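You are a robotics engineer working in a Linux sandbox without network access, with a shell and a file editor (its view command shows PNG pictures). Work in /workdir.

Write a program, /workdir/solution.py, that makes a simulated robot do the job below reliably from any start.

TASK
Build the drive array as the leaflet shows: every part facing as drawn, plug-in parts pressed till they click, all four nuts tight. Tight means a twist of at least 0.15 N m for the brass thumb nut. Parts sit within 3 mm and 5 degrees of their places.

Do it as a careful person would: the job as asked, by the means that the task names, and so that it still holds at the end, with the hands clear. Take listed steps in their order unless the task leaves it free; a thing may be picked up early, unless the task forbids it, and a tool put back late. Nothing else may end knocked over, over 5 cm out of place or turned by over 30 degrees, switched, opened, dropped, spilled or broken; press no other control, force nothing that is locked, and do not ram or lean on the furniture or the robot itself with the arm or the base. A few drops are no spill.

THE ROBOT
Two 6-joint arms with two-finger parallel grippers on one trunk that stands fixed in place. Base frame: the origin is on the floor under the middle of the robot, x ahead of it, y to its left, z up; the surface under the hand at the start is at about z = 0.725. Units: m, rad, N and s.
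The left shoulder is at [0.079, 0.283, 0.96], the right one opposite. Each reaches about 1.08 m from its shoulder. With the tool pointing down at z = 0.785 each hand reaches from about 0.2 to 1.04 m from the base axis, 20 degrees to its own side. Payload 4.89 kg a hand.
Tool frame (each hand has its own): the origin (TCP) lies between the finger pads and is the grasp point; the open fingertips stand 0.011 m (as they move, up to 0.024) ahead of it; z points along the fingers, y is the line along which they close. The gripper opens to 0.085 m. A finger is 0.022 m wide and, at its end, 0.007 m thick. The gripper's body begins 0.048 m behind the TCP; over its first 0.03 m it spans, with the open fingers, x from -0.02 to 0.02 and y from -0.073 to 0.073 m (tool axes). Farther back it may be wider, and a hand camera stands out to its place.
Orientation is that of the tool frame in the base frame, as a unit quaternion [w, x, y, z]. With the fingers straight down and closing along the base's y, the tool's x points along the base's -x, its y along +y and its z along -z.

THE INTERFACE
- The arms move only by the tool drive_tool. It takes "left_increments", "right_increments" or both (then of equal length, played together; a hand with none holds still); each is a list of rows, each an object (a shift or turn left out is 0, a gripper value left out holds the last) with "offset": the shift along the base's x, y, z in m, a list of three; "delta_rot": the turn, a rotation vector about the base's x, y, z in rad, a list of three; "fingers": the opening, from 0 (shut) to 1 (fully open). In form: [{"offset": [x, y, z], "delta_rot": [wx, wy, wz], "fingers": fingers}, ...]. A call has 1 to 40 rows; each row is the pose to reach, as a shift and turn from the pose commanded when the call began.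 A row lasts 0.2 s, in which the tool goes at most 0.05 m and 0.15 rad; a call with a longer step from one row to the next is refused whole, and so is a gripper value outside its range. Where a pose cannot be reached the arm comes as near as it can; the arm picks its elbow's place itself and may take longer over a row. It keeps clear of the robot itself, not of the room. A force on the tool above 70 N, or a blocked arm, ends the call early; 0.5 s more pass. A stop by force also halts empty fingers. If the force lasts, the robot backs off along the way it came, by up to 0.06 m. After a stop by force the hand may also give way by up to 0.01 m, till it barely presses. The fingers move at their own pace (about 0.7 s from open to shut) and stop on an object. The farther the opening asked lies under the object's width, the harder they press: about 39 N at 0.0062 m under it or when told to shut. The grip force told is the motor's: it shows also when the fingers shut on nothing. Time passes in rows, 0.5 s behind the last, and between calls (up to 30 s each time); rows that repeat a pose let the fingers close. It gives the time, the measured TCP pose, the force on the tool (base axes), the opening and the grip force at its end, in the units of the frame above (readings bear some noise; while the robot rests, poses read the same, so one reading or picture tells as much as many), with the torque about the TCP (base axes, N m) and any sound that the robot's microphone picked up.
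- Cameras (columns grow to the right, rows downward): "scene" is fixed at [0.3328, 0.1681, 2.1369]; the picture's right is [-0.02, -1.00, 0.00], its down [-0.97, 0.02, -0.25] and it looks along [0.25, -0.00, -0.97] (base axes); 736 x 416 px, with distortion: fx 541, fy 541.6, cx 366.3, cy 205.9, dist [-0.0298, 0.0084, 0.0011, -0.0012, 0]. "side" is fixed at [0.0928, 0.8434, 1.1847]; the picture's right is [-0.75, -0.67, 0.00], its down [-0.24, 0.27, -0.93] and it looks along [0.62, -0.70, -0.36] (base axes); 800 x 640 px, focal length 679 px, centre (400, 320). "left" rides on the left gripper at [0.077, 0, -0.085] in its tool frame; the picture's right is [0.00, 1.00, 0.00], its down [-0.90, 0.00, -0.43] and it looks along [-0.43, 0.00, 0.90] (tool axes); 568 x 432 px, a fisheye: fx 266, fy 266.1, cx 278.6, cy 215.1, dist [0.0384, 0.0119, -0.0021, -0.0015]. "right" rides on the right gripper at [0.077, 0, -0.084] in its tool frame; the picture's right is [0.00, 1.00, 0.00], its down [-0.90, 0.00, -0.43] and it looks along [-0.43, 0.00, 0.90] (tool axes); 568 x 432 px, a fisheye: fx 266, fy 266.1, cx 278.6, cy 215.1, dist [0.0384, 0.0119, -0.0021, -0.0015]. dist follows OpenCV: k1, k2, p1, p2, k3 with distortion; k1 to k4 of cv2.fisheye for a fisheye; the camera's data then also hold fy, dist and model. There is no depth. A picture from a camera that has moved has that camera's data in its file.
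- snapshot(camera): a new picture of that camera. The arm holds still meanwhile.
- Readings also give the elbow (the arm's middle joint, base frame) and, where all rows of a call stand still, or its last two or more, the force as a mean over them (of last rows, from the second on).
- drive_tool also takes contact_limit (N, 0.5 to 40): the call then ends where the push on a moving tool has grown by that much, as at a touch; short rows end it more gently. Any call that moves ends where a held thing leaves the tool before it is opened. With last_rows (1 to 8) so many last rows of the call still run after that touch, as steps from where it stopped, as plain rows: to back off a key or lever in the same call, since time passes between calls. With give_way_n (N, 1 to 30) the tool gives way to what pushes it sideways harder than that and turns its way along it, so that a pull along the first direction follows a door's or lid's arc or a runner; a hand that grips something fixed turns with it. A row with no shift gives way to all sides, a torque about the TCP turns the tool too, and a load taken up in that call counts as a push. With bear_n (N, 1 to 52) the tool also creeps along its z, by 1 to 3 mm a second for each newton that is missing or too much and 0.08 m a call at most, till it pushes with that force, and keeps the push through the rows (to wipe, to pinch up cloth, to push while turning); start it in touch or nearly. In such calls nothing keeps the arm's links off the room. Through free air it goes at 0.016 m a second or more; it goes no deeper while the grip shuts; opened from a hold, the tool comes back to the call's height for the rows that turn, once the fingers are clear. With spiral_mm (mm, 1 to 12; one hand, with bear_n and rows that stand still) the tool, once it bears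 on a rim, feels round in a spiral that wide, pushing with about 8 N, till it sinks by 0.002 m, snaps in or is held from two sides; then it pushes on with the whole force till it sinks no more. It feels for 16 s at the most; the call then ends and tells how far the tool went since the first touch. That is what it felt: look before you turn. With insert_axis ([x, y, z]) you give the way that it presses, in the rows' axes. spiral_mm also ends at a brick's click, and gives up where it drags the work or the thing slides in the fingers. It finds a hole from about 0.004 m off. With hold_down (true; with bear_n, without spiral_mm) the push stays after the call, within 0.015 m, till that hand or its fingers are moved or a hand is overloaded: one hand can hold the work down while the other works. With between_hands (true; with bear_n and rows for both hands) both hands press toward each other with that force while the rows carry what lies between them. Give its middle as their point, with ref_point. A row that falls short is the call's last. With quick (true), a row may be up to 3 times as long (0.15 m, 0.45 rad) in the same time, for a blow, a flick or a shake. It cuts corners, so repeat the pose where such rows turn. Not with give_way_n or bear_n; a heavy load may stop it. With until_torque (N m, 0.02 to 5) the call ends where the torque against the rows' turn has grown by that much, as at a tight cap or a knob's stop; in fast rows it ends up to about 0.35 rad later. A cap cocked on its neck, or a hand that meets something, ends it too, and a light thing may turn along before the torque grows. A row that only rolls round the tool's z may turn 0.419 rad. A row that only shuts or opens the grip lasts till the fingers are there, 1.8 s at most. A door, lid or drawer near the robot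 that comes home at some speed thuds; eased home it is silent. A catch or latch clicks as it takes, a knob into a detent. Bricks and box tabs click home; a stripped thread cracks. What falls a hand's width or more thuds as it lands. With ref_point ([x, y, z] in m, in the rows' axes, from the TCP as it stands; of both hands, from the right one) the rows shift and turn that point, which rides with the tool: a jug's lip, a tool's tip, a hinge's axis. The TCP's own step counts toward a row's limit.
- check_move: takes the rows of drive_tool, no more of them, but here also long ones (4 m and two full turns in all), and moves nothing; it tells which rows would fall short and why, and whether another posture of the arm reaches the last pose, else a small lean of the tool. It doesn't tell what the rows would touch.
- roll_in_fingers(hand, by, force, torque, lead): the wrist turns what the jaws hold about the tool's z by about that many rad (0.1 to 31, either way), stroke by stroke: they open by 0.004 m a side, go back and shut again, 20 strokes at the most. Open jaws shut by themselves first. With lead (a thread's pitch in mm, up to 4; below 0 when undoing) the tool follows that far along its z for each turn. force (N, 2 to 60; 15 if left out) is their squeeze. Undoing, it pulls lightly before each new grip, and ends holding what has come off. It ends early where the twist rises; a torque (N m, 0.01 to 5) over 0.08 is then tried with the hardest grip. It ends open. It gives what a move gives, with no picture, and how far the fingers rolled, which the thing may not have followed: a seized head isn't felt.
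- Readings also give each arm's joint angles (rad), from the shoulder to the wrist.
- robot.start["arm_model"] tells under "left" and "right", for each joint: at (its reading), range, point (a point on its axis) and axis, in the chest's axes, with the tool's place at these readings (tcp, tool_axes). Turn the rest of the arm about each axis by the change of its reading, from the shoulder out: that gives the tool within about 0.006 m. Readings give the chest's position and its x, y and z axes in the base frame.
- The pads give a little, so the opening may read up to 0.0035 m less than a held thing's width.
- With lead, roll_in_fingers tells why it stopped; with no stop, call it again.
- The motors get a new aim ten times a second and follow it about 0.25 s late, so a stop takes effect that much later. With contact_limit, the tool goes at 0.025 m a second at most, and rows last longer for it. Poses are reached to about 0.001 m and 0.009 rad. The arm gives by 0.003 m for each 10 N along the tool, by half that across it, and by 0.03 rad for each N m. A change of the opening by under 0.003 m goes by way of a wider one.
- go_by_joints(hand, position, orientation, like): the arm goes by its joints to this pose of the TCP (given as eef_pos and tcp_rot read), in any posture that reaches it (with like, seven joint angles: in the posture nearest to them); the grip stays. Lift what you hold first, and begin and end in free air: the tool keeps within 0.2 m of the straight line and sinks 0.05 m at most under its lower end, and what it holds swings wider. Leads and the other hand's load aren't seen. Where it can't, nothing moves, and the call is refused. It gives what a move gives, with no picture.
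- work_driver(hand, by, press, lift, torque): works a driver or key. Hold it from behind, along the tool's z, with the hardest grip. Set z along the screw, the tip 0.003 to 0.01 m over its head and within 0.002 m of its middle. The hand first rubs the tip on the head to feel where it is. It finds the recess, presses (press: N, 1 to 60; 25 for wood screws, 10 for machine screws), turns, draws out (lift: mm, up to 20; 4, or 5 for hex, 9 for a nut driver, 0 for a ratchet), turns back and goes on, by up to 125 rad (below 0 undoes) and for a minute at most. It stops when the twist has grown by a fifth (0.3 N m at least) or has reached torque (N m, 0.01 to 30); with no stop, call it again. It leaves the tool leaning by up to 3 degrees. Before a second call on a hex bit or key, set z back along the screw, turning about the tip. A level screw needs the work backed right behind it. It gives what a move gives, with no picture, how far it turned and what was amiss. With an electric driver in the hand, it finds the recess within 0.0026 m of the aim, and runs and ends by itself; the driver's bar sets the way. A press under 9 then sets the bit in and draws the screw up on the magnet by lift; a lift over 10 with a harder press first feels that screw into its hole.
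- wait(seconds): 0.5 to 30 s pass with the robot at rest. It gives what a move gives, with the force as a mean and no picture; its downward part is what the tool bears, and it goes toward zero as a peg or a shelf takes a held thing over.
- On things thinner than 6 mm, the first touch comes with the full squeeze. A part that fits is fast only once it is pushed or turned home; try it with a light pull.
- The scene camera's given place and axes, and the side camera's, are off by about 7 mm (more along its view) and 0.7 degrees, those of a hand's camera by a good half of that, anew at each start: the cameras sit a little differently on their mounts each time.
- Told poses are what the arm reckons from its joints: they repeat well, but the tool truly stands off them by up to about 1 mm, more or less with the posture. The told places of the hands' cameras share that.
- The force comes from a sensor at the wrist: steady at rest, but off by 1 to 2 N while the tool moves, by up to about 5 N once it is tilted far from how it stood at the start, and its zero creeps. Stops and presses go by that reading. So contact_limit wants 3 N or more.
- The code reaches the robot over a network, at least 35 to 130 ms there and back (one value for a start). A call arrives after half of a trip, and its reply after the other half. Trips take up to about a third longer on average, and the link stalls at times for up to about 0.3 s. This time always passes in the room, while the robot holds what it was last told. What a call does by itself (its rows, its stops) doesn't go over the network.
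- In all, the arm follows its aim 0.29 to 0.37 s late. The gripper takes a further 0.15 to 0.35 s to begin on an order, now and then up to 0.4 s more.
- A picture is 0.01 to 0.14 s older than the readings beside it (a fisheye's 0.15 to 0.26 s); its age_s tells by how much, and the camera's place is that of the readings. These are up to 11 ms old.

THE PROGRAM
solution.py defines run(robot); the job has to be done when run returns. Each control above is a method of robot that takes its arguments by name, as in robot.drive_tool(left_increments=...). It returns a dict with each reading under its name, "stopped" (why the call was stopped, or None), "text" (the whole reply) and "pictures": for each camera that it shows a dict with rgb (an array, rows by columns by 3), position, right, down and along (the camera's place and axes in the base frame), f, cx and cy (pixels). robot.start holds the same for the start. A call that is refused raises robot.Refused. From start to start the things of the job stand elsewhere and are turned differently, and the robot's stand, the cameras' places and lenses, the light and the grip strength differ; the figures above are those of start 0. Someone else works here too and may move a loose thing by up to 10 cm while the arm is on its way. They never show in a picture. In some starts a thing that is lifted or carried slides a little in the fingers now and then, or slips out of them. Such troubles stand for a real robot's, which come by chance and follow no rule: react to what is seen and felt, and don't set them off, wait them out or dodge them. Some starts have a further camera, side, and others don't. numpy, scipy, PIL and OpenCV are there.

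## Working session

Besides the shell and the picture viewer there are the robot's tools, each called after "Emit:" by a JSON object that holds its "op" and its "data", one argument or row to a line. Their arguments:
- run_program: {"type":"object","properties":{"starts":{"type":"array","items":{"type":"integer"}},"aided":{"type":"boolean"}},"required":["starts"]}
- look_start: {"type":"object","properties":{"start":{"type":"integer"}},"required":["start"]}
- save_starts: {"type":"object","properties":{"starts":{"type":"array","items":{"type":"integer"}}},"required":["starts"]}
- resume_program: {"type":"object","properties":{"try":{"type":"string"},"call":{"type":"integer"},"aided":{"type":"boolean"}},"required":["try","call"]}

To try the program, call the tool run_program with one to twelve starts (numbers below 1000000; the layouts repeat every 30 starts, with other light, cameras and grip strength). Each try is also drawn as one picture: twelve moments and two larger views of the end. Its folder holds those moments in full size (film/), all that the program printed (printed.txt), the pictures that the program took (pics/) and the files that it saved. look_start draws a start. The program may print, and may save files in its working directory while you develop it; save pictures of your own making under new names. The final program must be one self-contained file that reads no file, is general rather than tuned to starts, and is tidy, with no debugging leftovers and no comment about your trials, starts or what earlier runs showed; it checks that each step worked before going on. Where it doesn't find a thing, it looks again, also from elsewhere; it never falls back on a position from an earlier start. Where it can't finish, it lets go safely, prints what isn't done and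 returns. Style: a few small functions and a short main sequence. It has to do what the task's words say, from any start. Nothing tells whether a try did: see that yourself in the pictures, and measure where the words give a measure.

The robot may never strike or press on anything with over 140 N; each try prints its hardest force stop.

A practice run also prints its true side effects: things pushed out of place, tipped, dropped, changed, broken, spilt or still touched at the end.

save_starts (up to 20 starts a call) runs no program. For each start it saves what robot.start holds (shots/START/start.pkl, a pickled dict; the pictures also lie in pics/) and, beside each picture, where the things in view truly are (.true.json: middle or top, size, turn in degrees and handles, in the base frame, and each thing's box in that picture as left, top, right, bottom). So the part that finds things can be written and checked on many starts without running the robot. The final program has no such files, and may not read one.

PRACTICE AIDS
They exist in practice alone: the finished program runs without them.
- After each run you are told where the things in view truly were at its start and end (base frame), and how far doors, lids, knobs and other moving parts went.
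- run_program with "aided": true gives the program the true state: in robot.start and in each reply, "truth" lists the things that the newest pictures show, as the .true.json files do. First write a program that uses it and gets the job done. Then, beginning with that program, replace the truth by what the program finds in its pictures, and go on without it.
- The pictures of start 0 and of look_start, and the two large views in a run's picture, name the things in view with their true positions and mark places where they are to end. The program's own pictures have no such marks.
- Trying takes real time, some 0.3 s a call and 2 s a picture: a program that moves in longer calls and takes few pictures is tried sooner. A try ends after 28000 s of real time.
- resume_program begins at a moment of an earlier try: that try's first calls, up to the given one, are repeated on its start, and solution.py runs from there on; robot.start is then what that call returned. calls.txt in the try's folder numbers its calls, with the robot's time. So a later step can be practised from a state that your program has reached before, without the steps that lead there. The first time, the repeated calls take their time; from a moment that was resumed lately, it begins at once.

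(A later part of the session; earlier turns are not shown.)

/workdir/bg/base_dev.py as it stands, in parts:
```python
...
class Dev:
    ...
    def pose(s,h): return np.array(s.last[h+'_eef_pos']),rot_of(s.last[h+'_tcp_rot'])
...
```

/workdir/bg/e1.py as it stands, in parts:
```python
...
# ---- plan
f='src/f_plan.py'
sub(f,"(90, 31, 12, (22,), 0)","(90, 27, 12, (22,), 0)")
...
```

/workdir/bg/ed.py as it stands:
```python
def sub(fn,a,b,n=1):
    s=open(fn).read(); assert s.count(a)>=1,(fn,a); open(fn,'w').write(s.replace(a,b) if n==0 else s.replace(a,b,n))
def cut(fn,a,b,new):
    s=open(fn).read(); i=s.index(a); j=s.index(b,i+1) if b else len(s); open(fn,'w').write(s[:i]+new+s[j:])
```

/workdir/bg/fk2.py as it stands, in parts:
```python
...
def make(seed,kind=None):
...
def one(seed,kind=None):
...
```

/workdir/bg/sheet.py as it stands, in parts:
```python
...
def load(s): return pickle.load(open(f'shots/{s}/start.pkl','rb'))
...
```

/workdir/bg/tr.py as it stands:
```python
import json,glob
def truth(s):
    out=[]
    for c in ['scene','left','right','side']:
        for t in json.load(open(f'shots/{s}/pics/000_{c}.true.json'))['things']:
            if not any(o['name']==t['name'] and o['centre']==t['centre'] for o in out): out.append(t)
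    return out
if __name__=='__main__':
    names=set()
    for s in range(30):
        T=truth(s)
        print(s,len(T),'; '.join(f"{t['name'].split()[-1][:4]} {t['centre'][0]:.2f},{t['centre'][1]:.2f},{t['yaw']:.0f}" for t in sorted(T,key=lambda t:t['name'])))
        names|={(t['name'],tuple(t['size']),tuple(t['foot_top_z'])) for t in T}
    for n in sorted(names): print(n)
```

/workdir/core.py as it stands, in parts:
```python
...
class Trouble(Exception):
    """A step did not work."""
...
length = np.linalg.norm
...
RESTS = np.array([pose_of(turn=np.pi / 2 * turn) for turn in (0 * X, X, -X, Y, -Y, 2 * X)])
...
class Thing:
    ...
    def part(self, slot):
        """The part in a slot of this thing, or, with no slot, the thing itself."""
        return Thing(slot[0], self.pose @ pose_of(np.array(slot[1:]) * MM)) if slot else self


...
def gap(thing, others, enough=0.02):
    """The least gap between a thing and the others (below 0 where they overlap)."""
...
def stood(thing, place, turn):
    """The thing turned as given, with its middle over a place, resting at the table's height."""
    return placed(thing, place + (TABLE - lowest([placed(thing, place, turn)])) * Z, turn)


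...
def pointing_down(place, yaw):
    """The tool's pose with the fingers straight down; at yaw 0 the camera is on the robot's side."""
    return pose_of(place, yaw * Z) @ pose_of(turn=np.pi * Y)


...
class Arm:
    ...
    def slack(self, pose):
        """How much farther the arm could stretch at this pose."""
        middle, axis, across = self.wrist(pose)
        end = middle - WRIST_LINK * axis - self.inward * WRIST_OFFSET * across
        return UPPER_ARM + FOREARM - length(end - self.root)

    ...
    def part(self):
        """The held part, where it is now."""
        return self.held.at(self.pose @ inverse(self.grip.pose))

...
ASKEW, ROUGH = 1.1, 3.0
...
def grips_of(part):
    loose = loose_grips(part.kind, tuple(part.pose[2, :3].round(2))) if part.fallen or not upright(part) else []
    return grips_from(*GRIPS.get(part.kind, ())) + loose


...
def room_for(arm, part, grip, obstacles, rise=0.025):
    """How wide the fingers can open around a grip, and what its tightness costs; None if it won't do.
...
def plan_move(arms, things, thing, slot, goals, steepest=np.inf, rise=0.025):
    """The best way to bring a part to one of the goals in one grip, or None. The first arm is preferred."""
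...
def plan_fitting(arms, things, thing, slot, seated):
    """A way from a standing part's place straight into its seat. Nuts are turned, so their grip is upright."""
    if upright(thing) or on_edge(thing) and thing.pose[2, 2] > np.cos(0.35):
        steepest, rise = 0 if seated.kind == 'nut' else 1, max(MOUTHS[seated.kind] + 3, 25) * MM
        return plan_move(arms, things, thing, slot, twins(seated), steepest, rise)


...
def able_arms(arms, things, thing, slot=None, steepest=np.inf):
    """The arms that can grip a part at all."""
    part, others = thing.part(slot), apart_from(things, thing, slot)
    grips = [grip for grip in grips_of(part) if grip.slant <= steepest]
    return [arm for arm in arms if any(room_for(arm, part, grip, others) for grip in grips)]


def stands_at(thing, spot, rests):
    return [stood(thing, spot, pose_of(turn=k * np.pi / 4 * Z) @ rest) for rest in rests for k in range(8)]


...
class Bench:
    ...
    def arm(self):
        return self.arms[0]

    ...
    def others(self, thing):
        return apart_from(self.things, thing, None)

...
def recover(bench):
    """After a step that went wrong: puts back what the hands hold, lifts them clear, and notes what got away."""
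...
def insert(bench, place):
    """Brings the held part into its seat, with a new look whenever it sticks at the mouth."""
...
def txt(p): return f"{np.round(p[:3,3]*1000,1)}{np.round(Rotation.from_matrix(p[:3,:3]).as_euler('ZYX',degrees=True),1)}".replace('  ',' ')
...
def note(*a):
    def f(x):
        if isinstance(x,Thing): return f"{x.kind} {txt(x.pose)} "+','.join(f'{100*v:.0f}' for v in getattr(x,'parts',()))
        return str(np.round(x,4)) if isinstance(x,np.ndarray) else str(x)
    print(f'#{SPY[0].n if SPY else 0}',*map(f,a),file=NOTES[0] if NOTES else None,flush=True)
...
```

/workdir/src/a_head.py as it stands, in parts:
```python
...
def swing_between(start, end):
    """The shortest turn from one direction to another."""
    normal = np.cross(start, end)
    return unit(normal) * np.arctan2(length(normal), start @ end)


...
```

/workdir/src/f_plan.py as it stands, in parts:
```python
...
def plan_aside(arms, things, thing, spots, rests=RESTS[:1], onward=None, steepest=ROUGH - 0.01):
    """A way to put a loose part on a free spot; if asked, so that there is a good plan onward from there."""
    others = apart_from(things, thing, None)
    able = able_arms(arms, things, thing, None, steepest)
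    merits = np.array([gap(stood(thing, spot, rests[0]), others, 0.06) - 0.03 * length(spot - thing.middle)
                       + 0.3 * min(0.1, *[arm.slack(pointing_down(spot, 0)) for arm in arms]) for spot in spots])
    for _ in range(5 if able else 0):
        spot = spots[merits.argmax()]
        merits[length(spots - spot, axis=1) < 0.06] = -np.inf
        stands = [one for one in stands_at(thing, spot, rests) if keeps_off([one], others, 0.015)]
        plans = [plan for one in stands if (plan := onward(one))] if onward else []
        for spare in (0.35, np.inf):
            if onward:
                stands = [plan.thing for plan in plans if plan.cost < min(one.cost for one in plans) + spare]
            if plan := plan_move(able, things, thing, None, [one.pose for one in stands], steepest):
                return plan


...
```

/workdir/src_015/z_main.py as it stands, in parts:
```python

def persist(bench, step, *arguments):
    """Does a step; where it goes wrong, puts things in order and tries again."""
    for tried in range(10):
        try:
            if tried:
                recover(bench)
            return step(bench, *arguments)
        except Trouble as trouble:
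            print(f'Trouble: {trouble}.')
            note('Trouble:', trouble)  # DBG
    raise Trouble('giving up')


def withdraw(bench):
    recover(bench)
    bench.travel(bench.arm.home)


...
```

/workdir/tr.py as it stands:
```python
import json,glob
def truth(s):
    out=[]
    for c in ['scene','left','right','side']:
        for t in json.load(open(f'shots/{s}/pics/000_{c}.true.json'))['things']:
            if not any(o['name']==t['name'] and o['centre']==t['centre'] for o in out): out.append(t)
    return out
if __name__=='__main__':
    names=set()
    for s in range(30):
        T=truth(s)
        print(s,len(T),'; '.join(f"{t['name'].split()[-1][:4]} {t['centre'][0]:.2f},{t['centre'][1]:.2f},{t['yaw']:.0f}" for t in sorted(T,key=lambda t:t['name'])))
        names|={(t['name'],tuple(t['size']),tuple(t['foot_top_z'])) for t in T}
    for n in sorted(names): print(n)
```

```bash
cd /workdir; python - <<'E'
from ed import *
cut('src/z_main.py','def persist(','def withdraw','''def persist(bench, step, *arguments):
    """Does a step; where it goes wrong, puts things in order and tries again."""
    setbacks = 0
    while setbacks < 12:
        try:
            if setbacks:
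                recover(bench)
            return step(bench, *arguments)
        except Trouble as trouble:
            print(f'Trouble: {trouble}.')
            note('Trouble:', trouble)  # DBG
            setbacks += 3 if isinstance(trouble, DeadEnd) else 1
    raise Trouble('giving up')


''')
E
./build.sh; cat sv3.py; cat fake.py | head -80
```

```text
from wb import *
import time,sys,os
def pr(t): return ','.join(f'{100*x:.0f}' for x in getattr(t,'parts',()))
def survey_of(d):
    L=loadrun(d); txt_=open(d+'/notes.txt').read()
    import re
    n=int(re.search(r'#(\d+) leaflet',txt_)[1]); ns=[k for k in L if k<=n][-13:]
    T=TH(L,min(k for k in L if k>n))[:3]
    m=L[ns[-1]]['mount']
    return L,[V(L,k,m) for k in ns],T
KINDS=(('tray',1),('rack',1),('top plate',1),('heat sink',1),('battery',1),('fan',2),('nut',4))
def check(d,kinds=KINDS):
    L,Vs,T=survey_of(d); W=pl.world(int(d.split('start')[1])%30).things; t=time.time(); out=[]
    for kind,n in kinds:
        q=Thing(kind,np.eye(4),HOLDS.get(kind,())); F=find_all(q,n,Vs,T,T[0].middle,.6); T+=F; o=kind[-4:]
        for th in F:
            o+=' '+pr(th); c=[(length((w.middle-th.middle)[:2])*1000,np.degrees(yaw_of(w.pose)-yaw_of(th.pose))) for w in W if w.kind==kind]
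            if c and kind!='nut':
                e,y=min(c); m=360/SYMMETRY.get(kind,1); y=(y+m/2)%m-m/2
                if e>5 or abs(y)>4: o+=f'/**{e:.0f}mm{y:.0f}d'
        if len(F)<n: o+=' **MISSING'
        r=[x for x in q.spare if hasattr(x,'parts')]
        if r: o+=f' [{len(q.spare)}:{pr(max(r,key=lambda x:np.prod(x.parts)))}]'
        out.append(o)
    print(d[5:].replace('_start',':'),f'{time.time()-t:.0f}s',' | '.join(out),flush=True)
if __name__=='__main__':
    k=int(sys.argv[1])
    for a in sys.argv[2:]:
        for d in sorted(glob.glob(f'runs/*{a}')): check(d,KINDS[:k])
"""logic-only fake robot: python fake.py layout [caseid ...]"""
import core,sys,time,pickle,copy
from core import *
import importlib
_keep={k:getattr(core,k) for k in('put_aside','drag','note')}; _lf=core._Bench.look_from
import pl
for k,v in _keep.items(): setattr(core,k,v)
core._Bench.look_from=_lf
VERB=[0]
def nt(*a):
    if VERB[0]: _keep['note'](*a)
core.note=nt
class Fake:
    class Refused(Exception): pass
    def __init__(s,start,things):
        s.start=start; s.st={}; s.calls=0; s.warn=[]; s.dropper=None
        for side in('left','right'):
            w,*q=start[side+'_tcp_rot']; s.st[side]=dict(pose=pose_of(start[side+'_eef_pos'],Rotation.from_quat([*q,w]).as_rotvec()),open=.085,held=None,rel=None,sq=0)
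        s.fixed=[Thing(t.kind,t.pose) for t in things if t.kind in('base','tray','rack','leaflet','wall')]
        s.parts=[t.part(sl) for t in things for sl in t.load]+[Thing(t.kind,t.pose) for t in things if t.kind not in('base','tray','rack','leaflet','wall')]
        s.base=s.fixed[0]
    def homes(s,kind):
        return [(s.base.part(x),1) for x in SEATS if x[0]==kind]+[(h.part(x),0) for h in s.fixed for x in HOLDS.get(h.kind,()) if x[0]==kind]
    def reply(s,text='',stopped=None):
        r=dict(text=text,stopped=stopped); s.calls+=1
        for side,a in s.st.items():
            x,y,z,w=Rotation.from_matrix(a['pose'][:3,:3]).as_quat()
            r.update({side+'_tcp_rot':[w,x,y,z],side+'_eef_pos':a['pose'][:3,3].copy(),side+'_opening':a['open'],side+'_grasp_force':a['sq'],side+'_wrist_force':[0,0,0]})
        return r
    def put(s,side,pose):
        a=s.st[side]; old=a['pose']; a['pose']=pose; h=a['held']
        if h:
            new=pose@a['rel']
            if h.kind in SLIDES:
                for p in s.parts:
                    if any(length(p.middle-q.middle)<.003 for q in [h.part(x) for x in (SEATS if h.kind=='base' else HOLDS[h.kind])]): p.pose=new@inverse(h.pose)@p.pose
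            h.pose=new
    def shut(s,side):
        a=s.st[side]; best=None
        for p in s.parts+s.fixed[:1]+[f for f in s.fixed if f.kind=='tray']:
            if length(p.middle-a['pose'][:3,3])>p.model.radius+.03 or gap(Thing('hand',a['pose'],shape=gripper(0)),[p])>0: continue
            w=next((w for w in np.arange(a['open'],0,-.0005) if gap(Thing('hand',a['pose'],shape=gripper(round(w,4))),[p])<0),0)
            if not best or w>best[0]: best=w,p
        a['sq']=30
        if best: a['open'],a['held']=best; a['rel']=inverse(a['pose'])@best[1].pose
        else: a['open']=0
        if s.plan_width and best: a['open']=s.plan_width
    plan_width=None
    def drive_tool(s,contact_limit=None,bear_n=None,spiral_mm=None,insert_axis=None,**k):
        (key,rows),=k.items(); side=key.split('_')[0]; a=s.st[side]; p0=a['pose']; assert 1<=len(rows)<=40
        if 'fingers' in rows[0]:
            f=rows[0]['fingers']*.085; assert 0<=f<=.0851
            if f<a['open']-.002 and f<.001: s.shut(side)
            else:
                h=a['held']; a['open'],a['held'],a['sq']=f,None,0
                if h and h.kind not in SLIDES and not any(o['held'] is h for o in s.st.values()):
                    if not any(length(q.middle-h.middle)<.004 for q,_ in s.homes(h.kind)):
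                        if lowest([h])>TABLE+.004: s.warn.append(f'released {h.kind} {1000*(lowest([h])-TABLE):.0f}up')
                        if length(askew(h))>.08 and h.kind!='nut': s.warn.append(f'released {h.kind} askew {length(askew(h)):.2f}')
                        h.pose=stood(h,h.middle,pose_of(turn=askew(h))@turn_of(h.pose)).pose
        if bear_n: return s.reply()
        for r in rows:
            pose=shifted(turned(p0,r['delta_rot']),r['offset']); prev=a['pose']
            if length((pose-prev)[:3,3])>.0501 or length(turn_between(prev,pose))>.1501: raise s.Refused('step too long')
            s.put(side,pose); h=a['held']
            if h and h.kind not in SLIDES:
                if s.dropper and (t:=s.dropper(s,side,h)): a['held']=None; a['open']=0; return s.reply('left the tool','left the tool')
                if contact_limit and pose[2,3]<prev[2,3]:
                    for q,seat in s.homes(h.kind):
                        if length((q.middle-h.middle)[:2])<.002 and (d:=(q.middle-h.middle)[2]+(.006 if h.kind=='nut' else 0))>=0:
                            s.put(side,shifted(pose,d*Z)); return s.reply('snap' if seat and h.kind in CLICKING else '','contact')
                    if (d:=TABLE-lowest([h]))>0: s.put(side,shifted(pose,d*Z)); return s.reply('','contact')
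            hand=Thing('hand',pose,shape=gripper(round(a['open'],3))); o=s.st['left' if side=='right' else 'right']
            obs=[p for p in s.parts+s.fixed if p is not h]+[Thing('hand',o['pose'],shape=gripper(round(o['open'],3))),Thing('camera',o['pose'],shape=CAMERA_BOX)]
            obs=[p for p in obs if length(p.middle-pose[:3,3])<p.model.radius+.25]
            if gap(hand,obs,0)<-.0015 or lowest([hand])<TABLE-.0015:
                if contact_limit: return s.reply('','contact')
                w='hand hits '+str([p.kind for p in obs if gap(hand,[p],0)<-.0015]); 
                if w not in s.warn[-1:]: s.warn.append(w)
        return s.reply()
```

```bash
cd /workdir; export OMP_NUM_THREADS=1 OPENBLAS_NUM_THREADS=1; (timeout 400 python sv3.py 1 '014_*' > /tmp/a.txt 2>&1 &  timeout 400 python sv3.py 1 '015_*' > /tmp/b.txt 2>&1; timeout 100 python fake.py 25 2>&1 | tail -5 >> /tmp/b.txt; wait); cat /tmp/a.txt /tmp/b.txt | cut -c1-150
```

```text
014:157 5s tray 69,81
014:158 6s tray 68,84
014:159 5s tray 64,79
014:160 8s tray 70,82
014:161 5s tray 69,84
014:163 5s tray 73,82
014:165 7s tray 55,83
014:167 5s tray 69,84
014:168 8s tray 68,81
014:170 7s tray 69,84
014:172 5s tray 60,79
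014:174 5s tray 70,84
015:180 5s tray 65,82
015:183 5s tray 61,82
015:184 6s tray 71,84
015:185 8s tray 70,78
015:186 5s tray 60,79
015:192 6s tray 66,73
015:201 9s tray 66,84
015:203 5s tray 67,83
015:205 5s tray 72,82
015:206 5s tray 66,83
015:207 5s tray 69,84
015:209 5s tray 69,77
                                             ~~~~~^^^^^^^^^^^^^^^^^^^^
  File "/workdir/core.py", line 417, in __init__
    pixels = view.project(points)
             ^^^^^^^^^^^^
AttributeError: type object 'Vw' has no attribute 'project'
```

```bash
cd /workdir; sed -n 80,140p fake.py | cut -c1-220
```

```text
        return s.reply()
    def roll_in_fingers(s,hand,**k):
        a=s.st[hand]; a['held'].pose=shifted(a['held'].pose,-.006*Z); a['held']=None; a['open']+=.008; a['sq']=0
        r=s.reply('torque asked for'); return r
W=[None]
def near(thing,r=.02):
    if thing.load: q=near(Thing(thing.kind,thing.pose),r); return q and thing.at(q.pose)
    c=[p for p in W[0].parts+W[0].fixed if p.kind==thing.kind and length(p.middle-thing.middle)<r and not any(a['held'] is p for a in W[0].st.values())]
    c=[p for p in c if p.kind=='nut' and p.pose[2,2]*thing.pose[2,2]>.2 or any(length(turn_between(q,thing.pose))<.4 for q in twins(p))]
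    if c:
        p=min(c,key=lambda p:length(p.middle-thing.middle)); return thing.at(min(twins(p),key=lambda q:length(turn_between(q,thing.pose))) if p.kind!='nut' else p.pose if not upright(p) else shifted(thing.pose,p.middle-t
class Vw: eye=np.zeros(3); hands=[]
core.Arm.view=lambda s:Vw
core.judged=lambda t,v,o,f,lead=0:((near(t),.8) if near(t) else (t,0.))
core.refine=lambda t,v,o,f:(t,1.*bool(near(t,.003)))
core.agreement=lambda *a:1.
core.best_views=lambda t,v,o:v
core.in_sight=lambda *a:1.
core.tumbled=lambda t,p,v,o:near(t) or t
def find_all(t,count,views,others,centre,reach):
    known=[o.part(x) for o in others for x in(None,*o.load)]
    return [t.at(p.pose) for p in W[0].parts if p.kind==t.kind and length((p.middle-centre)[:2])<reach and not any(k.kind==p.kind and length(k.middle-p.middle)<.008 for k in known)][:count]
core.find_all=find_all
_so=core.shut_on
def shut_on(bench,part,grip,pose):
    W[0].plan_width=grip.width; r=_so(bench,part,grip,pose); W[0].plan_width=None; return r
core.shut_on=shut_on
def setup(b):
    f=W[0]=Fake(b.robot.start,b.things); b.robot=f
    for a in b.arms: a.robot=f; a.pose=a.home; f.st[a.side]['pose']=a.home
    return f
if __name__=='__main__':
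    VERB[0]=1
    b=pl.world(int(sys.argv[1])); f=setup(b); t=time.time()
    for seat in SEATS[:16]: persist(b,fit_part,seat)
    persist(b,withdraw); print(f.warn,f.calls,time.time()-t)
```

```bash
cd /workdir; export OMP_NUM_THREADS=1 OPENBLAS_NUM_THREADS=1; sed -i 's/^core.agreement=lambda \*a:1\./core.agreement=lambda *a:1.\nclass _E:\n    local=range(99)\n    def __init__(s,*a): pass\ncore.Edges=_E/' fake.py; timeout 200 python fake.py 25 2>&1 | tail -8 | cut -c1-200; cat fk2.py | cut -c1-200
```

```text
#0 locate nut [671. 170. 725.][74. 0. 0.]  1.0 by [0. 0. 0.][0. 0. 0.]
#0 found nut [640. 150. 725.1][45. 0. 0.]  
#0 ===== ('nut', 106, -71, 139) left tilt 0 width 0.022 0.039999999999999994 0.039999999999999994 0.09
#0 locate nut [640. 150. 725.1][45. 0. 0.]  1.0 by [-0. 0. 0.][0. 0. 0.]
#0 locate nut [640. 150. 725.1][45. 0. 0.]  1.0 by [0. 0. 0.][0. 0. 0.]
#0 locate base [795. 160. 725.][-90.  0.  0.]  1.0 by [0. 0. 0.][0. 0. 0.]
#0 locate base [795. 160. 725.][-90.  0.  0.]  1.0 by [0. 0. 0.][0. 0. 0.]
[] 245 8.633334398269653
"""random drops on the table in the fake world: fk2.py seed0 seed1 [kind]"""
from fake import *
import fake,io,contextlib,warnings; warnings.simplefilter('ignore')
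def state(lay,k):
    b=pl.world(lay); sv={n:getattr(core,n) for n in('put_aside','drag')}; core.put_aside=pl.aside; core.drag=pl.drag
    make_room(b)
    for seat in SEATS[:k+1]:
        if sources(b.things,seat[0]): q=plan_seat(b,seat); org=q.thing.part(q.slot); pl.take(b,q)
        if seat is not SEATS[k]: b.base.load+=(seat,)
    for n,v in sv.items(): setattr(core,n,v)
    return b,org
def make(seed,kind=None):
    rng=np.random.default_rng(seed); lay=int(rng.integers(30)); k=int(rng.choice([i for i in range(16) if (SEATS[i][0]==kind if kind else SEATS[i][0]!='top plate')]))
    b,org=state(lay,k); seat=SEATS[k]
    while 1:
        at=org.middle+(b.base.part(seat).middle-org.middle)*rng.uniform(0,1)+rng.normal(size=3)*.03
        rests=NUT_RESTS if org.kind=='nut' else RESTS
        w=np.array([1/(1e-3+(abs(r[2,:3])@org.model.size))**3 for r in rests]); r=rng.choice(len(rests),p=w/w.sum())
        p=stood(Thing(org.kind,np.eye(4)),at,pose_of(turn=rng.uniform(0,7)*Z)@rests[r])
        if gap(p,b.things)>.001: break
    return b,org,p,seat,lay,r
def one(seed,kind=None):
    b,org,p,seat,lay,r=make(seed,kind)
    b.things.append(p); f=setup(b); b.things.pop(); b.missing=[Thing(p.kind,shifted(org.pose,(p.middle-org.middle)*(1,1,0)+(.025,0,0)),fallen=True)]
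    t=time.time(); out=io.StringIO(); ev=[]
    core.note=lambda *a:(ev.append(a[0][:5]) if a[0] in('pass','relay','slide','clear') else None,fake.nt(*a))
    with contextlib.redirect_stdout(sys.stdout if VERB[0] else out):
        ok='FAIL'
        for tried in range(3):
            try:
                if tried: recover(b)
                fit_part(b,seat); ok='ok'; break
            except Trouble as e:
                print(e)
                if 'cannot be brought' in str(e): break
    if ok=='ok' and not any(length(q.middle-f.base.part(seat).middle)<.003 for q in f.parts): ok='WRONG'
    print(seed,f'L{lay}',p.kind[:6],f'r{r} gap{gap(p,[x for x in b.things if x.kind!=p.kind],.1)*1000:.0f}',ok,ev,f.calls,f'{time.time()-t:.0f}s',f.warn[:3],set(out.getvalue().replace('Trouble: the ',
if __name__=='__main__':
    a,c=map(int,sys.argv[1:3]); VERB[0]=c==a+1
    for s in range(a,c): one(s,*sys.argv[3:])
```

```bash
cd /workdir; export OMP_NUM_THREADS=1 OPENBLAS_NUM_THREADS=1; (timeout 240 python fk2.py 0 40 > /tmp/a.txt 2>&1 &  timeout 240 python fk2.py 40 80 > /tmp/b.txt 2>&1; wait); cat /tmp/a.txt /tmp/b.txt | grep -c " ok "; cat /tmp/a.txt /tmp/b.txt | grep -v " ok " | cut -c1-170
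```

```text
60
2 L25 heat s r5 gap25 FAIL [] 10 1s [] {'the heat sink cannot be brought to its seat'}
6 L13 dust f r1 gap6 FAIL [] 8 2s [] {'the dust filter cannot be brought to its seat'}
7 L28 drive r4 gap3 FAIL [] 8 1s [] {'the drive cannot be brought to its seat'}
8 L21 boot s r2 gap8 FAIL [] 8 3s [] {'the boot stick cannot be brought to its seat'}
9 L12 nut r3 gap100 FAIL [] 8 1s [] {'the nut cannot be brought to its seat'}
11 L4 memory r2 gap5 FAIL ['relay', 'relay', 'relay', 'relay', 'relay'] 95 3s [] {'the memory module cannot be brought to its seat'}
25 L15 memory r1 gap3 FAIL [] 8 3s [] {'the memory module cannot be brought to its seat'}
30 L3 heat s r5 gap5 FAIL [] 8 1s [] {'the heat sink cannot be brought to its seat'}
41 L19 nut r3 gap39 FAIL [] 8 1s [] {'the nut cannot be brought to its seat'}
53 L22 batter r5 gap96 FAIL [] 10 1s [] {'the battery cannot be brought to its seat'}
54 L9 heat s r5 gap27 FAIL [] 10 1s [] {'the heat sink cannot be brought to its seat'}
58 L15 boot s r1 gap13 FAIL [] 8 2s [] {'the boot stick cannot be brought to its seat'}
63 L13 dust f r1 gap18 FAIL [] 9 1s [] {'the dust filter cannot be brought to its seat'}
70 L19 contro r5 gap12 FAIL [] 8 1s [] {'the controller card cannot be brought to its seat'}
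72 L28 drive r4 gap5 FAIL [] 10 2s [] {'the drive cannot be brought to its seat'}
74 L5 nut r2 gap23 FAIL ['relay', 'relay', 'relay', 'relay', 'relay'] 99 28s [] {'the nut cannot be brought to its seat'}
75 L19 heat s r5 gap4 FAIL [] 8 1s [] {'the heat sink cannot be brought to its seat'}
```

```bash
cd /workdir; export OMP_NUM_THREADS=1 OPENBLAS_NUM_THREADS=1; (timeout 280 python fk2.py 100 135 nut > /tmp/a.txt 2>&1 &  timeout 280 python fk2.py 135 170 nut > /tmp/b.txt 2>&1; wait); cat /tmp/a.txt /tmp/b.txt | awk '{print $4,$6}' | sort | uniq -c; cat /tmp/a.txt /tmp/b.txt | grep -v " ok " | cut -c1-120; cat > /tmp/q.py <<'E'
import sys; sys.path.insert(0,'/workdir')
from fk2 import *
for seed,kind in ((9,None),(41,None),(74,None),(53,None),(2,None)):
    b,org,p,seat,lay,r=make(seed,kind); p.fallen=True; b.things.append(p)
    print(seed,p.kind,np.round(p.middle,3),[ (a.side,round(a.slack(pointing_down(p.middle,0)),3)) for a in b.arms],[a.side for a in able_arms(b.arms,b.things,p)])
    G=[(a.side[0],round(g.slant,2),round(np.degrees(np.arccos(-(p.pose@g.pose)[2,2])))) for g in grips_of(p) for a in b.arms if g.slant<ROUGH and room_for(a,p,g,b.others(p))]
    print(collections.Counter(G))
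E
python /tmp/q.py
```

```text
     29 r0 ok
      3 r1 ok
     11 r2 ok
     27 r3 FAIL
101 L9 nut r3 gap13 FAIL [] 8 1s [] {'the nut cannot be brought to its seat'}
104 L21 nut r3 gap25 FAIL [] 9 1s [] {'the nut cannot be brought to its seat'}
108 L0 nut r3 gap27 FAIL [] 8 1s [] {'the nut cannot be brought to its seat'}
110 L17 nut r3 gap28 FAIL [] 9 1s [] {'the nut cannot be brought to its seat'}
112 L5 nut r3 gap100 FAIL [] 9 1s [] {'the nut cannot be brought to its seat'}
113 L8 nut r3 gap100 FAIL [] 8 1s [] {'the nut cannot be brought to its seat'}
114 L4 nut r3 gap100 FAIL [] 8 1s [] {'the nut cannot be brought to its seat'}
121 L8 nut r3 gap18 FAIL [] 7 1s [] {'the nut cannot be brought to its seat'}
123 L0 nut r3 gap39 FAIL [] 8 1s [] {'the nut cannot be brought to its seat'}
124 L26 nut r3 gap35 FAIL [] 10 1s [] {'the nut cannot be brought to its seat'}
125 L13 nut r3 gap26 FAIL [] 10 1s [] {'the nut cannot be brought to its seat'}
129 L16 nut r3 gap100 FAIL [] 9 1s [] {'the nut cannot be brought to its seat'}
131 L13 nut r3 gap33 FAIL [] 10 1s [] {'the nut cannot be brought to its seat'}
132 L25 nut r3 gap55 FAIL [] 9 1s [] {'the nut cannot be brought to its seat'}
142 L0 nut r3 gap3 FAIL [] 8 1s [] {'the nut cannot be brought to its seat'}
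143 L27 nut r3 gap100 FAIL [] 8 1s [] {'the nut cannot be brought to its seat'}
145 L15 nut r3 gap100 FAIL [] 8 1s [] {'the nut cannot be brought to its seat'}
148 L2 nut r3 gap80 FAIL [] 10 1s [] {'the nut cannot be brought to its seat'}
150 L15 nut r3 gap34 FAIL [] 8 1s [] {'the nut cannot be brought to its seat'}
152 L20 nut r3 gap24 FAIL [] 9 1s [] {'the nut cannot be brought to its seat'}
155 L3 nut r3 gap4 FAIL [] 8 1s [] {'the nut cannot be brought to its seat'}
156 L29 nut r3 gap100 FAIL [] 9 1s [] {'the nut cannot be brought to its seat'}
157 L1 nut r3 gap62 FAIL [] 10 1s [] {'the nut cannot be brought to its seat'}
158 L12 nut r3 gap39 FAIL [] 8 1s [] {'the nut cannot be brought to its seat'}
162 L15 nut r3 gap55 FAIL [] 8 1s [] {'the nut cannot be brought to its seat'}
164 L16 nut r3 gap100 FAIL [] 8 1s [] {'the nut cannot be brought to its seat'}
166 L27 nut r3 gap10 FAIL [] 8 1s [] {'the nut cannot be brought to its seat'}
9 nut [0.664 0.468 0.732] [('left', np.float64(0.326)), ('right', np.float64(-0.148))] []
Counter()
41 nut [0.66  0.026 0.732] [('left', np.float64(0.212)), ('right', np.float64(0.181))] []
Counter()
74 nut [0.848 0.226 0.736] [('left', np.float64(0.116)), ('right', np.float64(-0.093))] ['left']
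Counter({('l', np.float64(1.7), 34): 10, ('l', np.float64(1.9), 46): 10, ('l', np.float64(1.5), 23): 5, ('l', np.float64(2.1), 57): 5})
53 battery [ 0.569 -0.039  0.735] [('left', np.float64(0.245)), ('right', np.float64(0.296))] []
Counter()
2 heat sink [0.665 0.038 0.737] [('left', np.float64(0.214)), ('right', np.float64(0.17))] []
Counter()
```

```bash
cd /workdir; export OMP_NUM_THREADS=1 OPENBLAS_NUM_THREADS=1; python - <<'E'
from ed import *
sub('src/a_head.py','''    """The shortest turn from one direction to another."""
    normal = np.cross(start, end)
''','''    """The shortest turn from one direction to another, which may be its very opposite."""
    normal = np.cross(start, end + 1e-7 * (X + 2 * Y))
''')
E
./build.sh; (for s in 101 104 108 110 112 113 114 121 123 124; do timeout 60 python -c "
from fk2 import *
one($s,'nut')"; done > /tmp/a.txt 2>&1 &  for s in 2 30 53 54 70 74 75; do timeout 60 python -c "
from fk2 import *
one($s)"; done > /tmp/b.txt 2>&1; wait); cat /tmp/a.txt /tmp/b.txt | cut -c1-200
```

```text
101 L9 nut r3 gap13 ok ['relay', 'relay'] 47 15s [] 
104 L21 nut r3 gap25 ok ['relay', 'relay'] 53 14s [] 
108 L0 nut r3 gap27 ok ['relay', 'relay'] 52 14s [] 
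110 L17 nut r3 gap28 ok ['relay', 'relay'] 52 14s [] 
112 L5 nut r3 gap100 FAIL ['relay', 'relay', 'relay', 'relay', 'relay'] 94 34s [] {'the nut cannot be brought to its seat'}
113 L8 nut r3 gap100 ok ['relay', 'relay'] 52 13s [] 
114 L4 nut r3 gap100 ok ['relay', 'relay'] 51 11s ["hand hits ['hand']"] 
121 L8 nut r3 gap18 ok ['relay', 'relay'] 50 14s [] 
123 L0 nut r3 gap39 ok ['relay', 'relay'] 52 13s [] 
124 L26 nut r3 gap35 ok ['relay', 'relay'] 53 13s [] 
2 L25 heat s r5 gap25 ok ['relay', 'relay'] 50 24s [] 
30 L3 heat s r5 gap5 ok ['relay', 'relay'] 50 14s [] 
53 L22 batter r5 gap96 ok ['relay', 'relay'] 51 17s [] 
54 L9 heat s r5 gap27 ok ['relay', 'relay'] 50 19s [] 
70 L19 contro r5 gap12 FAIL ['relay', 'relay', 'relay', 'relay', 'relay'] 92 26s [] {'the controller card cannot be brought to its seat'}
74 L5 nut r2 gap23 FAIL ['relay', 'relay', 'relay', 'relay', 'relay'] 99 33s [] {'the nut cannot be brought to its seat'}
75 L19 heat s r5 gap4 ok ['relay', 'relay'] 48 26s [] 
```

```bash
cd /workdir; export OMP_NUM_THREADS=1 OPENBLAS_NUM_THREADS=1; timeout 100 python fk2.py 74 75 2>&1 | grep -v locate | cut -c1-170 | head -20; cat > /tmp/q.py <<'E'
import sys; sys.path.insert(0,'/workdir')
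from fk2 import *
b,org,p,seat,lay,r=make(74); print(seat,txt(b.base.pose),[(a.side,round(a.slack(pointing_down(b.base.part(seat).pose[:3,3]+.05*Z,0)),4)) for a in b.arms], b.base.load[-3:])
print([ (t.kind,np.round(t.middle,2)) for t in b.things])
print(plan_fitting(b.arms,b.things,org,None,b.base.part(seat)) is not None, txt(org.pose))
E
python /tmp/q.py
```

```text
#0 slide base [915. 100. 725.][-90.  0.  0.]  [-0.13 -0.02  0.  ]
#0 clear battery [785. 37. 725.][-19.  0.  0.]  [ 715. -300. 725.][0. 0. 0.]
#0 clear nut [762. 167. 725.][176.  0.  0.]  [715. 300. 725.1][180.  0.  0.]
#0 relay battery [ 715. -300. 725.][0. 0. 0.]  [ 715. -300. 725.][-45.  0.  0.] right 0.018000000000000002 0
#0 slide tray [ 933.2 -137.8 725. ][-95.  0.  0.]  [-0.0163 -0.0136  0.    ]
#0 relay fan [1040. -271. 725.][94. 0. 0.]  [ 714.9 -300.  725. ][90. 0. 0.] right 0.06 0.4
#0 found nut [847.7 232.6 736. ][ 1.6 0. 90. ]  
#0 relay nut [847.7 232.6 736. ][ 1.6 0. 90. ]  [ 710.1 -295.1 736. ][45. 0. 90.] left 0.022 1.5000000000023768
#0 found nut [ 710.1 -295.1 736. ][45. 0. 90.]  
#0 relay nut [ 710.1 -295.1 736. ][45. 0. 90.]  [ 710.1 -295.1 736. ][45. 0. 90.] right 0.022 0.6
#0 found nut [ 710.1 -295.1 736. ][45. 0. 90.]  
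#0 relay nut [ 710.1 -295.1 736. ][45. 0. 90.]  [ 710.1 -295.1 736. ][45. 0. 90.] right 0.022 0.6
#0 found nut [ 710.1 -295.1 736. ][45. 0. 90.]  
#0 relay nut [ 710.1 -295.1 736. ][45. 0. 90.]  [ 710.1 -295.1 736. ][45. 0. 90.] right 0.022 0.6
#0 found nut [ 710.1 -295.1 736. ][45. 0. 90.]  
#0 relay nut [ 710.1 -295.1 736. ][45. 0. 90.]  [ 710.1 -295.1 736. ][45. 0. 90.] right 0.022 0.6
#0 found nut [ 710.1 -295.1 736. ][45. 0. 90.]  
the nut cannot be brought to its seat
74 L5 nut r2 gap23 FAIL ['relay', 'relay', 'relay', 'relay', 'relay'] 99 31s [] 
('nut', -106, 71, 139) [785. 80. 725.][-90.  0.  0.] [('left', np.float64(0.0719)), ('right', np.float64(-0.0955))] (('drive', -26, -12, 28), ('drive', 2, -12, 28), ('top plate', 0, 0, 136))
[('base', array([0.78, 0.08, 0.81])), ('wall', array([1.26, 0.1 , 1.72])), ('leaflet', array([1.13, 0.1 , 0.84])), ('tray', array([ 0.92, -0.15,  0.74])), ('rack', array([ 0.74, -0.15,  0.74])), ('nut', array([0.72, 0.3 , 0.73]))]
True [793. 283. 725.][73. 0. 0.]
```

```bash
cd /workdir; export OMP_NUM_THREADS=1 OPENBLAS_NUM_THREADS=1; grep -n "spots" pl.py | cut -c1-250; cat > /tmp/q.py <<'E'
import sys; sys.path.insert(0,'/workdir')
from fk2 import *
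b,org,p,seat,lay,r=make(74); p.fallen=True; b.things.append(p); others=b.others(p); spots=b.spots; arms=b.arms
print(spots.min(0),spots.max(0),len(spots))
merits = np.array([gap(stood(p, spot, RESTS[0]), others, 0.06) - 0.03 * length(spot - p.middle) + 0.3 * min(0.1, *[arm.slack(pointing_down(spot, 0)) for arm in arms]) for spot in spots])
for _ in range(8):
    spot = spots[merits.argmax()]; m=merits.max()
    merits[length(spots - spot, axis=1) < 0.06] = -np.inf
    st=stands_at(p,spot,RESTS[:1])
    print(spot.round(3),round(m,3),round(gap(st[0],others,.1),3),[(a.side,round(a.slack(pointing_down(spot,0)),3)) for a in arms],sum(bool(plan_fitting(arms,others,s,None,b.base.part(seat))) for s in st),bool(plan_move(arms,b.things,p,None,[s.pose for s in st],ROUGH-.01)))
E
python /tmp/q.py
```

```text
27:    g=table_grid((0,-.2),.4,.025,-TABLE).reshape(-1,3); b.spots=carry(base.pose,g[g[:,1]>-.2])
[ 0.715 -0.3    0.725] [1.115 0.5   0.725] 561
[0.94  0.025 0.725] 0.035 0.064 [('left', np.float64(-0.038)), ('right', np.float64(-0.06))] 0 False
[ 0.715 -0.3    0.725] 0.03 0.065 [('left', np.float64(-0.047)), ('right', np.float64(0.265))] 0 False
[ 0.715 -0.075  0.725] 0.028 0.008 [('left', np.float64(0.107)), ('right', np.float64(0.189))] 0 False
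[0.815 0.275 0.725] 0.028 0.068 [('left', np.float64(0.16)), ('right', np.float64(-0.1))] 8 False
[0.94  0.1   0.725] 0.026 0.064 [('left', np.float64(-0.01)), ('right', np.float64(-0.096))] 0 False
[0.715 0.25  0.725] 0.021 0.028 [('left', np.float64(0.254)), ('right', np.float64(-0.01))] 8 False
[ 0.815 -0.075  0.725] 0.019 0.021 [('left', np.float64(0.024)), ('right', np.float64(0.098))] 0 False
[0.715 0.4   0.725] 0.016 0.078 [('left', np.float64(0.275)), ('right', np.float64(-0.124))] 8 False
```

```bash
cd /workdir; export OMP_NUM_THREADS=1 OPENBLAS_NUM_THREADS=1; python - <<'E'
from ed import *
cut('src/f_plan.py',"    merits = np.array([gap(stood(thing, spot, rests[0])","        spot = spots[merits.argmax()]",'''    slacks = np.array([[arm.slack(pointing_down(spot, 0)) for spot in spots] for arm in arms])
    merits = ([gap(stood(thing, spot, rests[0]), others, 0.06) - 0.03 * length(spot - thing.middle) for spot in spots]
              + 0.3 * np.minimum(slacks.min(0), 0.1) - (slacks.max(0) < 0.01))
    for _ in range(8 if able and len(spots) else 0):
''')
E
./build.sh; sed -n '/^def plan_aside/,/^def plan_regrip/p' src/f_plan.py; (timeout 200 python pl.py > /tmp/a.txt 2>&1 &  for s in 74 75; do timeout 100 python -c "
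from fk2 import *
one($s)"; done > /tmp/b.txt 2>&1; wait); tail -32 /tmp/a.txt | cut -c1-200; cat /tmp/b.txt | cut -c1-200
```

```text
def plan_aside(arms, things, thing, spots, rests=RESTS[:1], onward=None, steepest=ROUGH - 0.01):
    """A way to put a loose part on a free spot; if asked, so that there is a good plan onward from there."""
    others = apart_from(things, thing, None)
    able = able_arms(arms, things, thing, None, steepest)
    slacks = np.array([[arm.slack(pointing_down(spot, 0)) for spot in spots] for arm in arms])
    merits = ([gap(stood(thing, spot, rests[0]), others, 0.06) - 0.03 * length(spot - thing.middle) for spot in spots]
              + 0.3 * np.minimum(slacks.min(0), 0.1) - (slacks.max(0) < 0.01))
    for _ in range(8 if able and len(spots) else 0):
        spot = spots[merits.argmax()]
        merits[length(spots - spot, axis=1) < 0.06] = -np.inf
        stands = [one for one in stands_at(thing, spot, rests) if keeps_off([one], others, 0.015)]
        plans = [plan for one in stands if (plan := onward(one))] if onward else []
        for spare in (0.35, np.inf):
            if onward:
                stands = [plan.thing for plan in plans if plan.cost < min(one.cost for one in plans) + spare]
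            if plan := plan_move(able, things, thing, None, [one.pose for one in stands], steepest):
                return plan


def plan_regrip(arms, things, thing, spots, seated):
74 L5 nut r2 gap23 ok ['relay', 'relay'] 53 12s [] 
75 L19 heat s r5 gap4 ok ['relay', 'relay'] 48 27s [] 
```

```bash
cd /workdir; export OMP_NUM_THREADS=1 OPENBLAS_NUM_THREADS=1; tail -22 pl.py | cut -c1-200; (timeout 280 python pl.py $(seq 0 14) > /tmp/a.txt 2>&1 &  timeout 280 python pl.py $(seq 15 29) > /tmp/b.txt 2>&1; wait); cat /tmp/a.txt /tmp/b.txt | cut -c1-180
```

```text
    b.arms.sort(key=lambda a:a is not plan.arm); plan.thing.pose=plan.goal; out.append(f'[{plan.thing.kind[:3]}{plan.arm.side[0].upper()}{plan.cost:.1f}]')
core.put_aside=aside; core.note=lambda *a:None
def drag(bench,plan):
    thing=plan.thing; bench.arms.sort(key=lambda a:a is not plan.arm)
    sh=(plan.goal-thing.pose)[:3,3]; bench.slid[thing]+=sh; out.append(f'<{thing.kind}{np.rint(sh@thing.pose[:3,:2]*1000)}{plan.arm.side[0].upper()}{plan.cost:.1f}>'); thing.pose=plan.goal
core.drag=drag
def nolook(*a): raise Trouble('x')
core._Bench.look_from=nolook
if __name__=='__main__':
  for s in map(int,sys.argv[1:]):
    b=world(s); out.clear(); t0=time.time()
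    make_room(b)
    for seat in SEATS:
        if not sources(b.things,seat[0]): out.append('-')
        else:
            try: q=plan_seat(b,seat); take(b,q); out.append(f'{seat[0][:2]}{q.arm.side[0].upper()}{q.cost:.1f}')
            except Trouble: out.append(f'**{seat[0][:6]}**')
            if seat[0]!='nut':
                try: a,p=plan_press(b.arms,b.things,b.base.part(seat)); t=np.arccos(-p[2,2]); out[-1]+=f'/p{a.side[0]}{t:.1f}' if t>.01 or a is not b.arm else ''
                except Trouble: out[-1]+='/**p'
        b.base.load+=(seat,)
    print(s,f'{time.time()-t0:.0f}s',' '.join(out),flush=True)
0 4s <base[-10. -20.]L0.0> baL0.2/pl0.4 meL0.0 meL1.0 heL0.4 boL0.2/pl0.4 coL0.4 faL0.2 [fanR1.1] faL0.5 duR0.6/pl0.0 drL0.6 drL0.6 drL0.6 drL0.3 toL0.1 nuL0.1 nuL0.1 - -
1 6s [batL0.1] <base[  0. -40.]L0.0> [batL0.1] baL0.2/pl0.4 meL0.0 meL0.5 heL0.4 boR0.3/pr0.4 coR0.4 faR0.6/pl0.0 faR0.4/pl0.0 duR0.3 drR0.5/pl0.0 drR0.8/pl0.0 drR0.6 drR0.3 toL0.3
2 8s <base[ 20. -10.]L0.0> baR0.7/pr0.4 meR0.0 meR0.3 heR0.4 boR0.0/pr0.4 coR0.4 [fanR1.1] faL0.5 [fanR1.2] faR0.3/pl0.0 duR0.3 drR0.5/pl0.0 drR0.6 drR0.6 drR0.3 toL0.3 nuL0.1 [nut
3 5s [nutL0.1] <base[-10. -20.]L0.0> baL0.3/pl0.4 meL0.0 meL0.5 heL0.4 boL0.2/pl0.4 coL0.4 faR1.5/pl0.0 faL1.0 duR0.6/pl0.0 drL0.6 drL0.6 drL0.6 drL0.3 toL0.1 nuL0.1 [nutL0.5] nuL0
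4 2s baR0.3/pr0.4 meR0.0 meR0.5 heR0.4 boR0.0/pr0.4 coR0.4 faR0.2 faR0.2 duR0.3 drR0.3 drR0.6 drR0.6 drR0.3 toR0.1 nuR0.1 nuR0.1 - -
5 9s [batR0.3] [nutL0.3] <base[  20. -130.]L0.0> [batR0.3] baR0.2/pr0.4 meR0.0 meR0.3 heL0.6 boR0.3/pr0.4 <tray[ 15. -15.]R0.3> coR0.4 faR1.1/pl0.0 [fanR1.1] faR0.4/pl0.0 duR1.1 dr
6 4s [batL0.1] <base[  0. -90.]L0.0> baR0.5/pr0.4 meR0.0 meR0.6 heL0.6 boR0.3/pr0.4 coR0.4 faR0.6/pl0.0 faR0.4/pl0.0 duR0.7 drR0.5/pl0.0 drR0.8/pl0.0 drR0.6 drR0.3 toL0.3 nuL0.1 nu
7 4s <base[-30. -10.]L0.0> baL0.3/pr0.4 meL0.0 meL0.7 heL0.4 boL0.2/pl0.4 coL0.4 faL1.3 [fanR1.1] faL0.5 duR0.8/pl0.0 drL0.6 drL0.6 drL0.6 drL0.3 toL0.1 nuL0.1 nuL0.1 - -
8 3s baL0.2/pr0.4 meL0.0 meL0.3 heL0.4 boL0.0/pl0.4 coL0.4 faL0.4 faL0.5 duR1.0/pl0.0 drL0.6 drL0.6 drL0.6 drL0.3 toL0.1 nuL0.1 nuL0.2 - -
9 5s [nutL0.1] <base[-10. -20.]L0.0> baL0.2/pl0.4 meR0.3 meR1.0 heR0.6 boR0.0/pr0.4 coR0.4 faR0.6/pl0.0 faR0.9/pl0.0 duR0.3 drR0.5/pl0.0 drR0.6 drR0.6 drR0.3 toL0.3 nuL0.1 [nutL0.5
10 6s [heaL0.5] <base[  0. -40.]L0.0> baL0.2/pl0.4 meL0.0 meL0.5 heL0.6 boR0.3/pr0.4 coR0.4 [fanR0.4] faL0.5 [fanR0.8] faR0.4/pl0.0 duR0.3 drR0.5/pl0.0 drR0.8/pl0.0 drR0.6 drR0.3 t
11 3s baL0.2/pr0.4 meL0.0 meL0.3 heL0.4 boL0.2/pl0.4 coL0.4 faL0.2 [fanR0.6] faL0.5 duR1.0/pl0.0 drL0.6 drL0.6 drL0.6 drL0.3 toL0.1 nuL0.1 nuL0.1 - -
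12 5s <base[-10. -20.]L0.0> [batL0.1] baL0.2/pl0.4 meL0.0 meL0.7 heL0.4 boR0.3/pl0.4 coR0.4 faL0.7 faR1.0/pl0.0 duR0.3/pl0.0 drL0.6 drL0.6 drL0.6 drL0.3 toL0.1 nuL0.1 nuL0.1 - -
13 5s [batL0.1] <base[  0. -40.]L0.0> baR0.5/pr0.4 meR0.0 meR0.3 heR0.4 boR0.0/pr0.4 coR0.4 faL0.5 faR0.7/pl0.0 duR0.3 drR0.5/pl0.0 drR0.8/pl0.0 drR0.6 drR0.3 toL0.3 nuL0.1 [nutL0.
14 5s [nutL0.1] <base[-10. -40.]L0.0> [nutL0.1] baL0.3/pl0.4 meL0.0 meL0.3 heL0.4 boL0.2/pl0.4 coL0.4 faL0.4 [fanR0.2] faL0.5 duR0.6 drL0.6 drL0.6 drL0.6 drL0.3 toL0.1 nuL0.1 nuL0.
15 2s baL0.2/pl0.4 meL0.0 meL0.5 heL0.4 boL0.0/pl0.4 coL0.4 faL0.2 faL0.2 duL0.5 drL0.3 drL0.6 drL0.6 drL0.3 toL0.1 nuL0.1 nuL0.1 - -
16 5s [heaR0.5] <base[  0. -70.]L0.0> baL0.2/pl0.4 meR0.3 meR0.3 heR0.4 boR0.0/pr0.4 coR0.4 faR0.6/pl0.0 [fanR1.8] faR0.4/pl0.0 duR0.3 drR0.5/pl0.0 drR0.6 drR0.6 drR0.3 toL0.3 nuL0
17 4s <base[-10. -20.]L0.0> baL0.2/pl0.4 meL0.0 meL1.0 heL0.6 boL0.2/pl0.4 coL0.4 faL0.2 [fanR0.9] faL0.5 duR0.6/pl0.0 drL0.6 drL0.6 drL0.6 drL0.3 toL0.1 nuL0.1 nuL0.1 - -
18 3s <base[-10. -20.]L0.0> baL0.2/pl0.4 meL0.0 meL0.3 heL0.4 boL0.2/pl0.4 coL0.4 faL0.2 faL0.5 duR0.6/pl0.0 drL0.6 drL0.6 drL0.6 drL0.3 toL0.1 nuL0.1 nuL0.1 - -
19 5s [fanL0.0] [heaL0.3] [nutL0.1] <base[  0. -70.]L0.0> baL0.2/pl0.4 meR0.3 meR0.3 heR0.7 boR0.0/pr0.4 coR0.4 faL0.5 faR0.6/pl0.0 duR1.1 drR0.5/pl0.0 drR0.6 drR0.6 drR0.3 toL0.3 
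20 5s [batL0.6] baL0.2/pr0.4 meL0.0 meL0.3 heL0.4 boL0.0/pl0.4 coL0.4 faL0.6 [fanR1.6] faL0.5 duL1.0 drL0.3 drL0.6 drL0.6 drL0.3 toL0.1 nuL0.1 nuL0.1 - -
21 4s <base[-10. -20.]L0.0> baL0.2/pl0.4 meL0.0 meL0.6 heL0.4 boL0.0/pl0.4 coL0.4 faL0.3 [fanR0.0] faL0.5 duR0.6/pl0.0 drL0.6 drL0.6 drL0.6 drL0.3 toL0.1 nuL0.1 nuL0.1 - -
22 5s <base[  0. -20.]L0.0> [batL0.3] baL0.2/pl0.4 meR0.3 meR0.5 heR0.4 boR0.0/pr0.4 coR0.4 faR0.6/pl0.0 faR0.3/pl0.0 duR0.3 drR0.5/pl0.0 drR0.6 drR0.6 drR0.3 toL0.3 nuL0.1 nuL0.1 
23 3s baL0.2/pr0.4 meL0.0 meL0.3 heL0.4 boL0.0/pl0.4 coL0.4 faL0.2 [fanR0.2] faL0.5 duR1.0/pl0.0 drL0.6 drL0.6 drL0.6 drL0.3 toL0.1 nuL0.1 nuL0.2 - -
24 2s baL0.2/pl0.4 meL0.0 meL0.3 heL0.4 boL0.2/pl0.4 coL0.4 faL0.2 faL1.1 duL0.8 drL0.3 drL0.6 drL0.6 drL0.3 toL0.1 nuL0.1 nuL0.1 - -
25 7s <base[-10. -20.]L0.0> baL0.2/pl0.4 meL0.0 meL0.5 heL0.4 boR0.3/pl0.4 coR0.4 faL0.5 [fanR0.2] faL0.5 duR0.6/pl0.0 drL0.6 drL0.6 drL0.6 drL0.3 toL0.1 [nutL0.5] nuL0.1 [nutL0.3]
26 4s [batL0.1] <base[-10. -20.]L0.0> baL0.2/pl0.4 meL0.2 meR1.3 heR0.4/pl0.0 boR0.0/pl0.4 coR0.4 faL0.5 faL0.2 duR0.8/pl0.0 drL0.6 drL0.6 drL0.6 drL0.3 toL0.1 nuL0.1 nuL0.1 - -
27 4s <base[-10. -20.]L0.0> baL0.6/pl0.4 meL0.0 meL0.3 heL0.4 boL0.2/pl0.4 coL0.4 faL0.2 faL0.4 duR0.8/pl0.0 drL0.6 drL0.6 drL0.6 drL0.3 toL0.1 nuL0.1 [nutL0.3] nuL0.1 - -
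28 9s [batL0.1] [heaL0.5] <base[  20. -130.]L0.0> [batL0.1] baL0.2/pl0.4 meR0.3 meR0.3 heR0.4 boR0.2/pr0.4 coR0.4 faR1.1/pl0.0 [fanR1.3] faR0.4/pl0.0 <tray[ -5. -35.]R0.4> duR1.0 d
29 3s <base[  0. -20.]L0.0> baR0.5/pr0.4 meR0.0 meR0.3 heR0.4 boR0.0/pr0.4 coR0.4 faL0.5 faR0.6/pl0.0 duR0.3 drR0.5/pl0.0 drR0.6 drR0.6 drR0.3 toL0.3 nuL0.1 nuL0.1 - -
```

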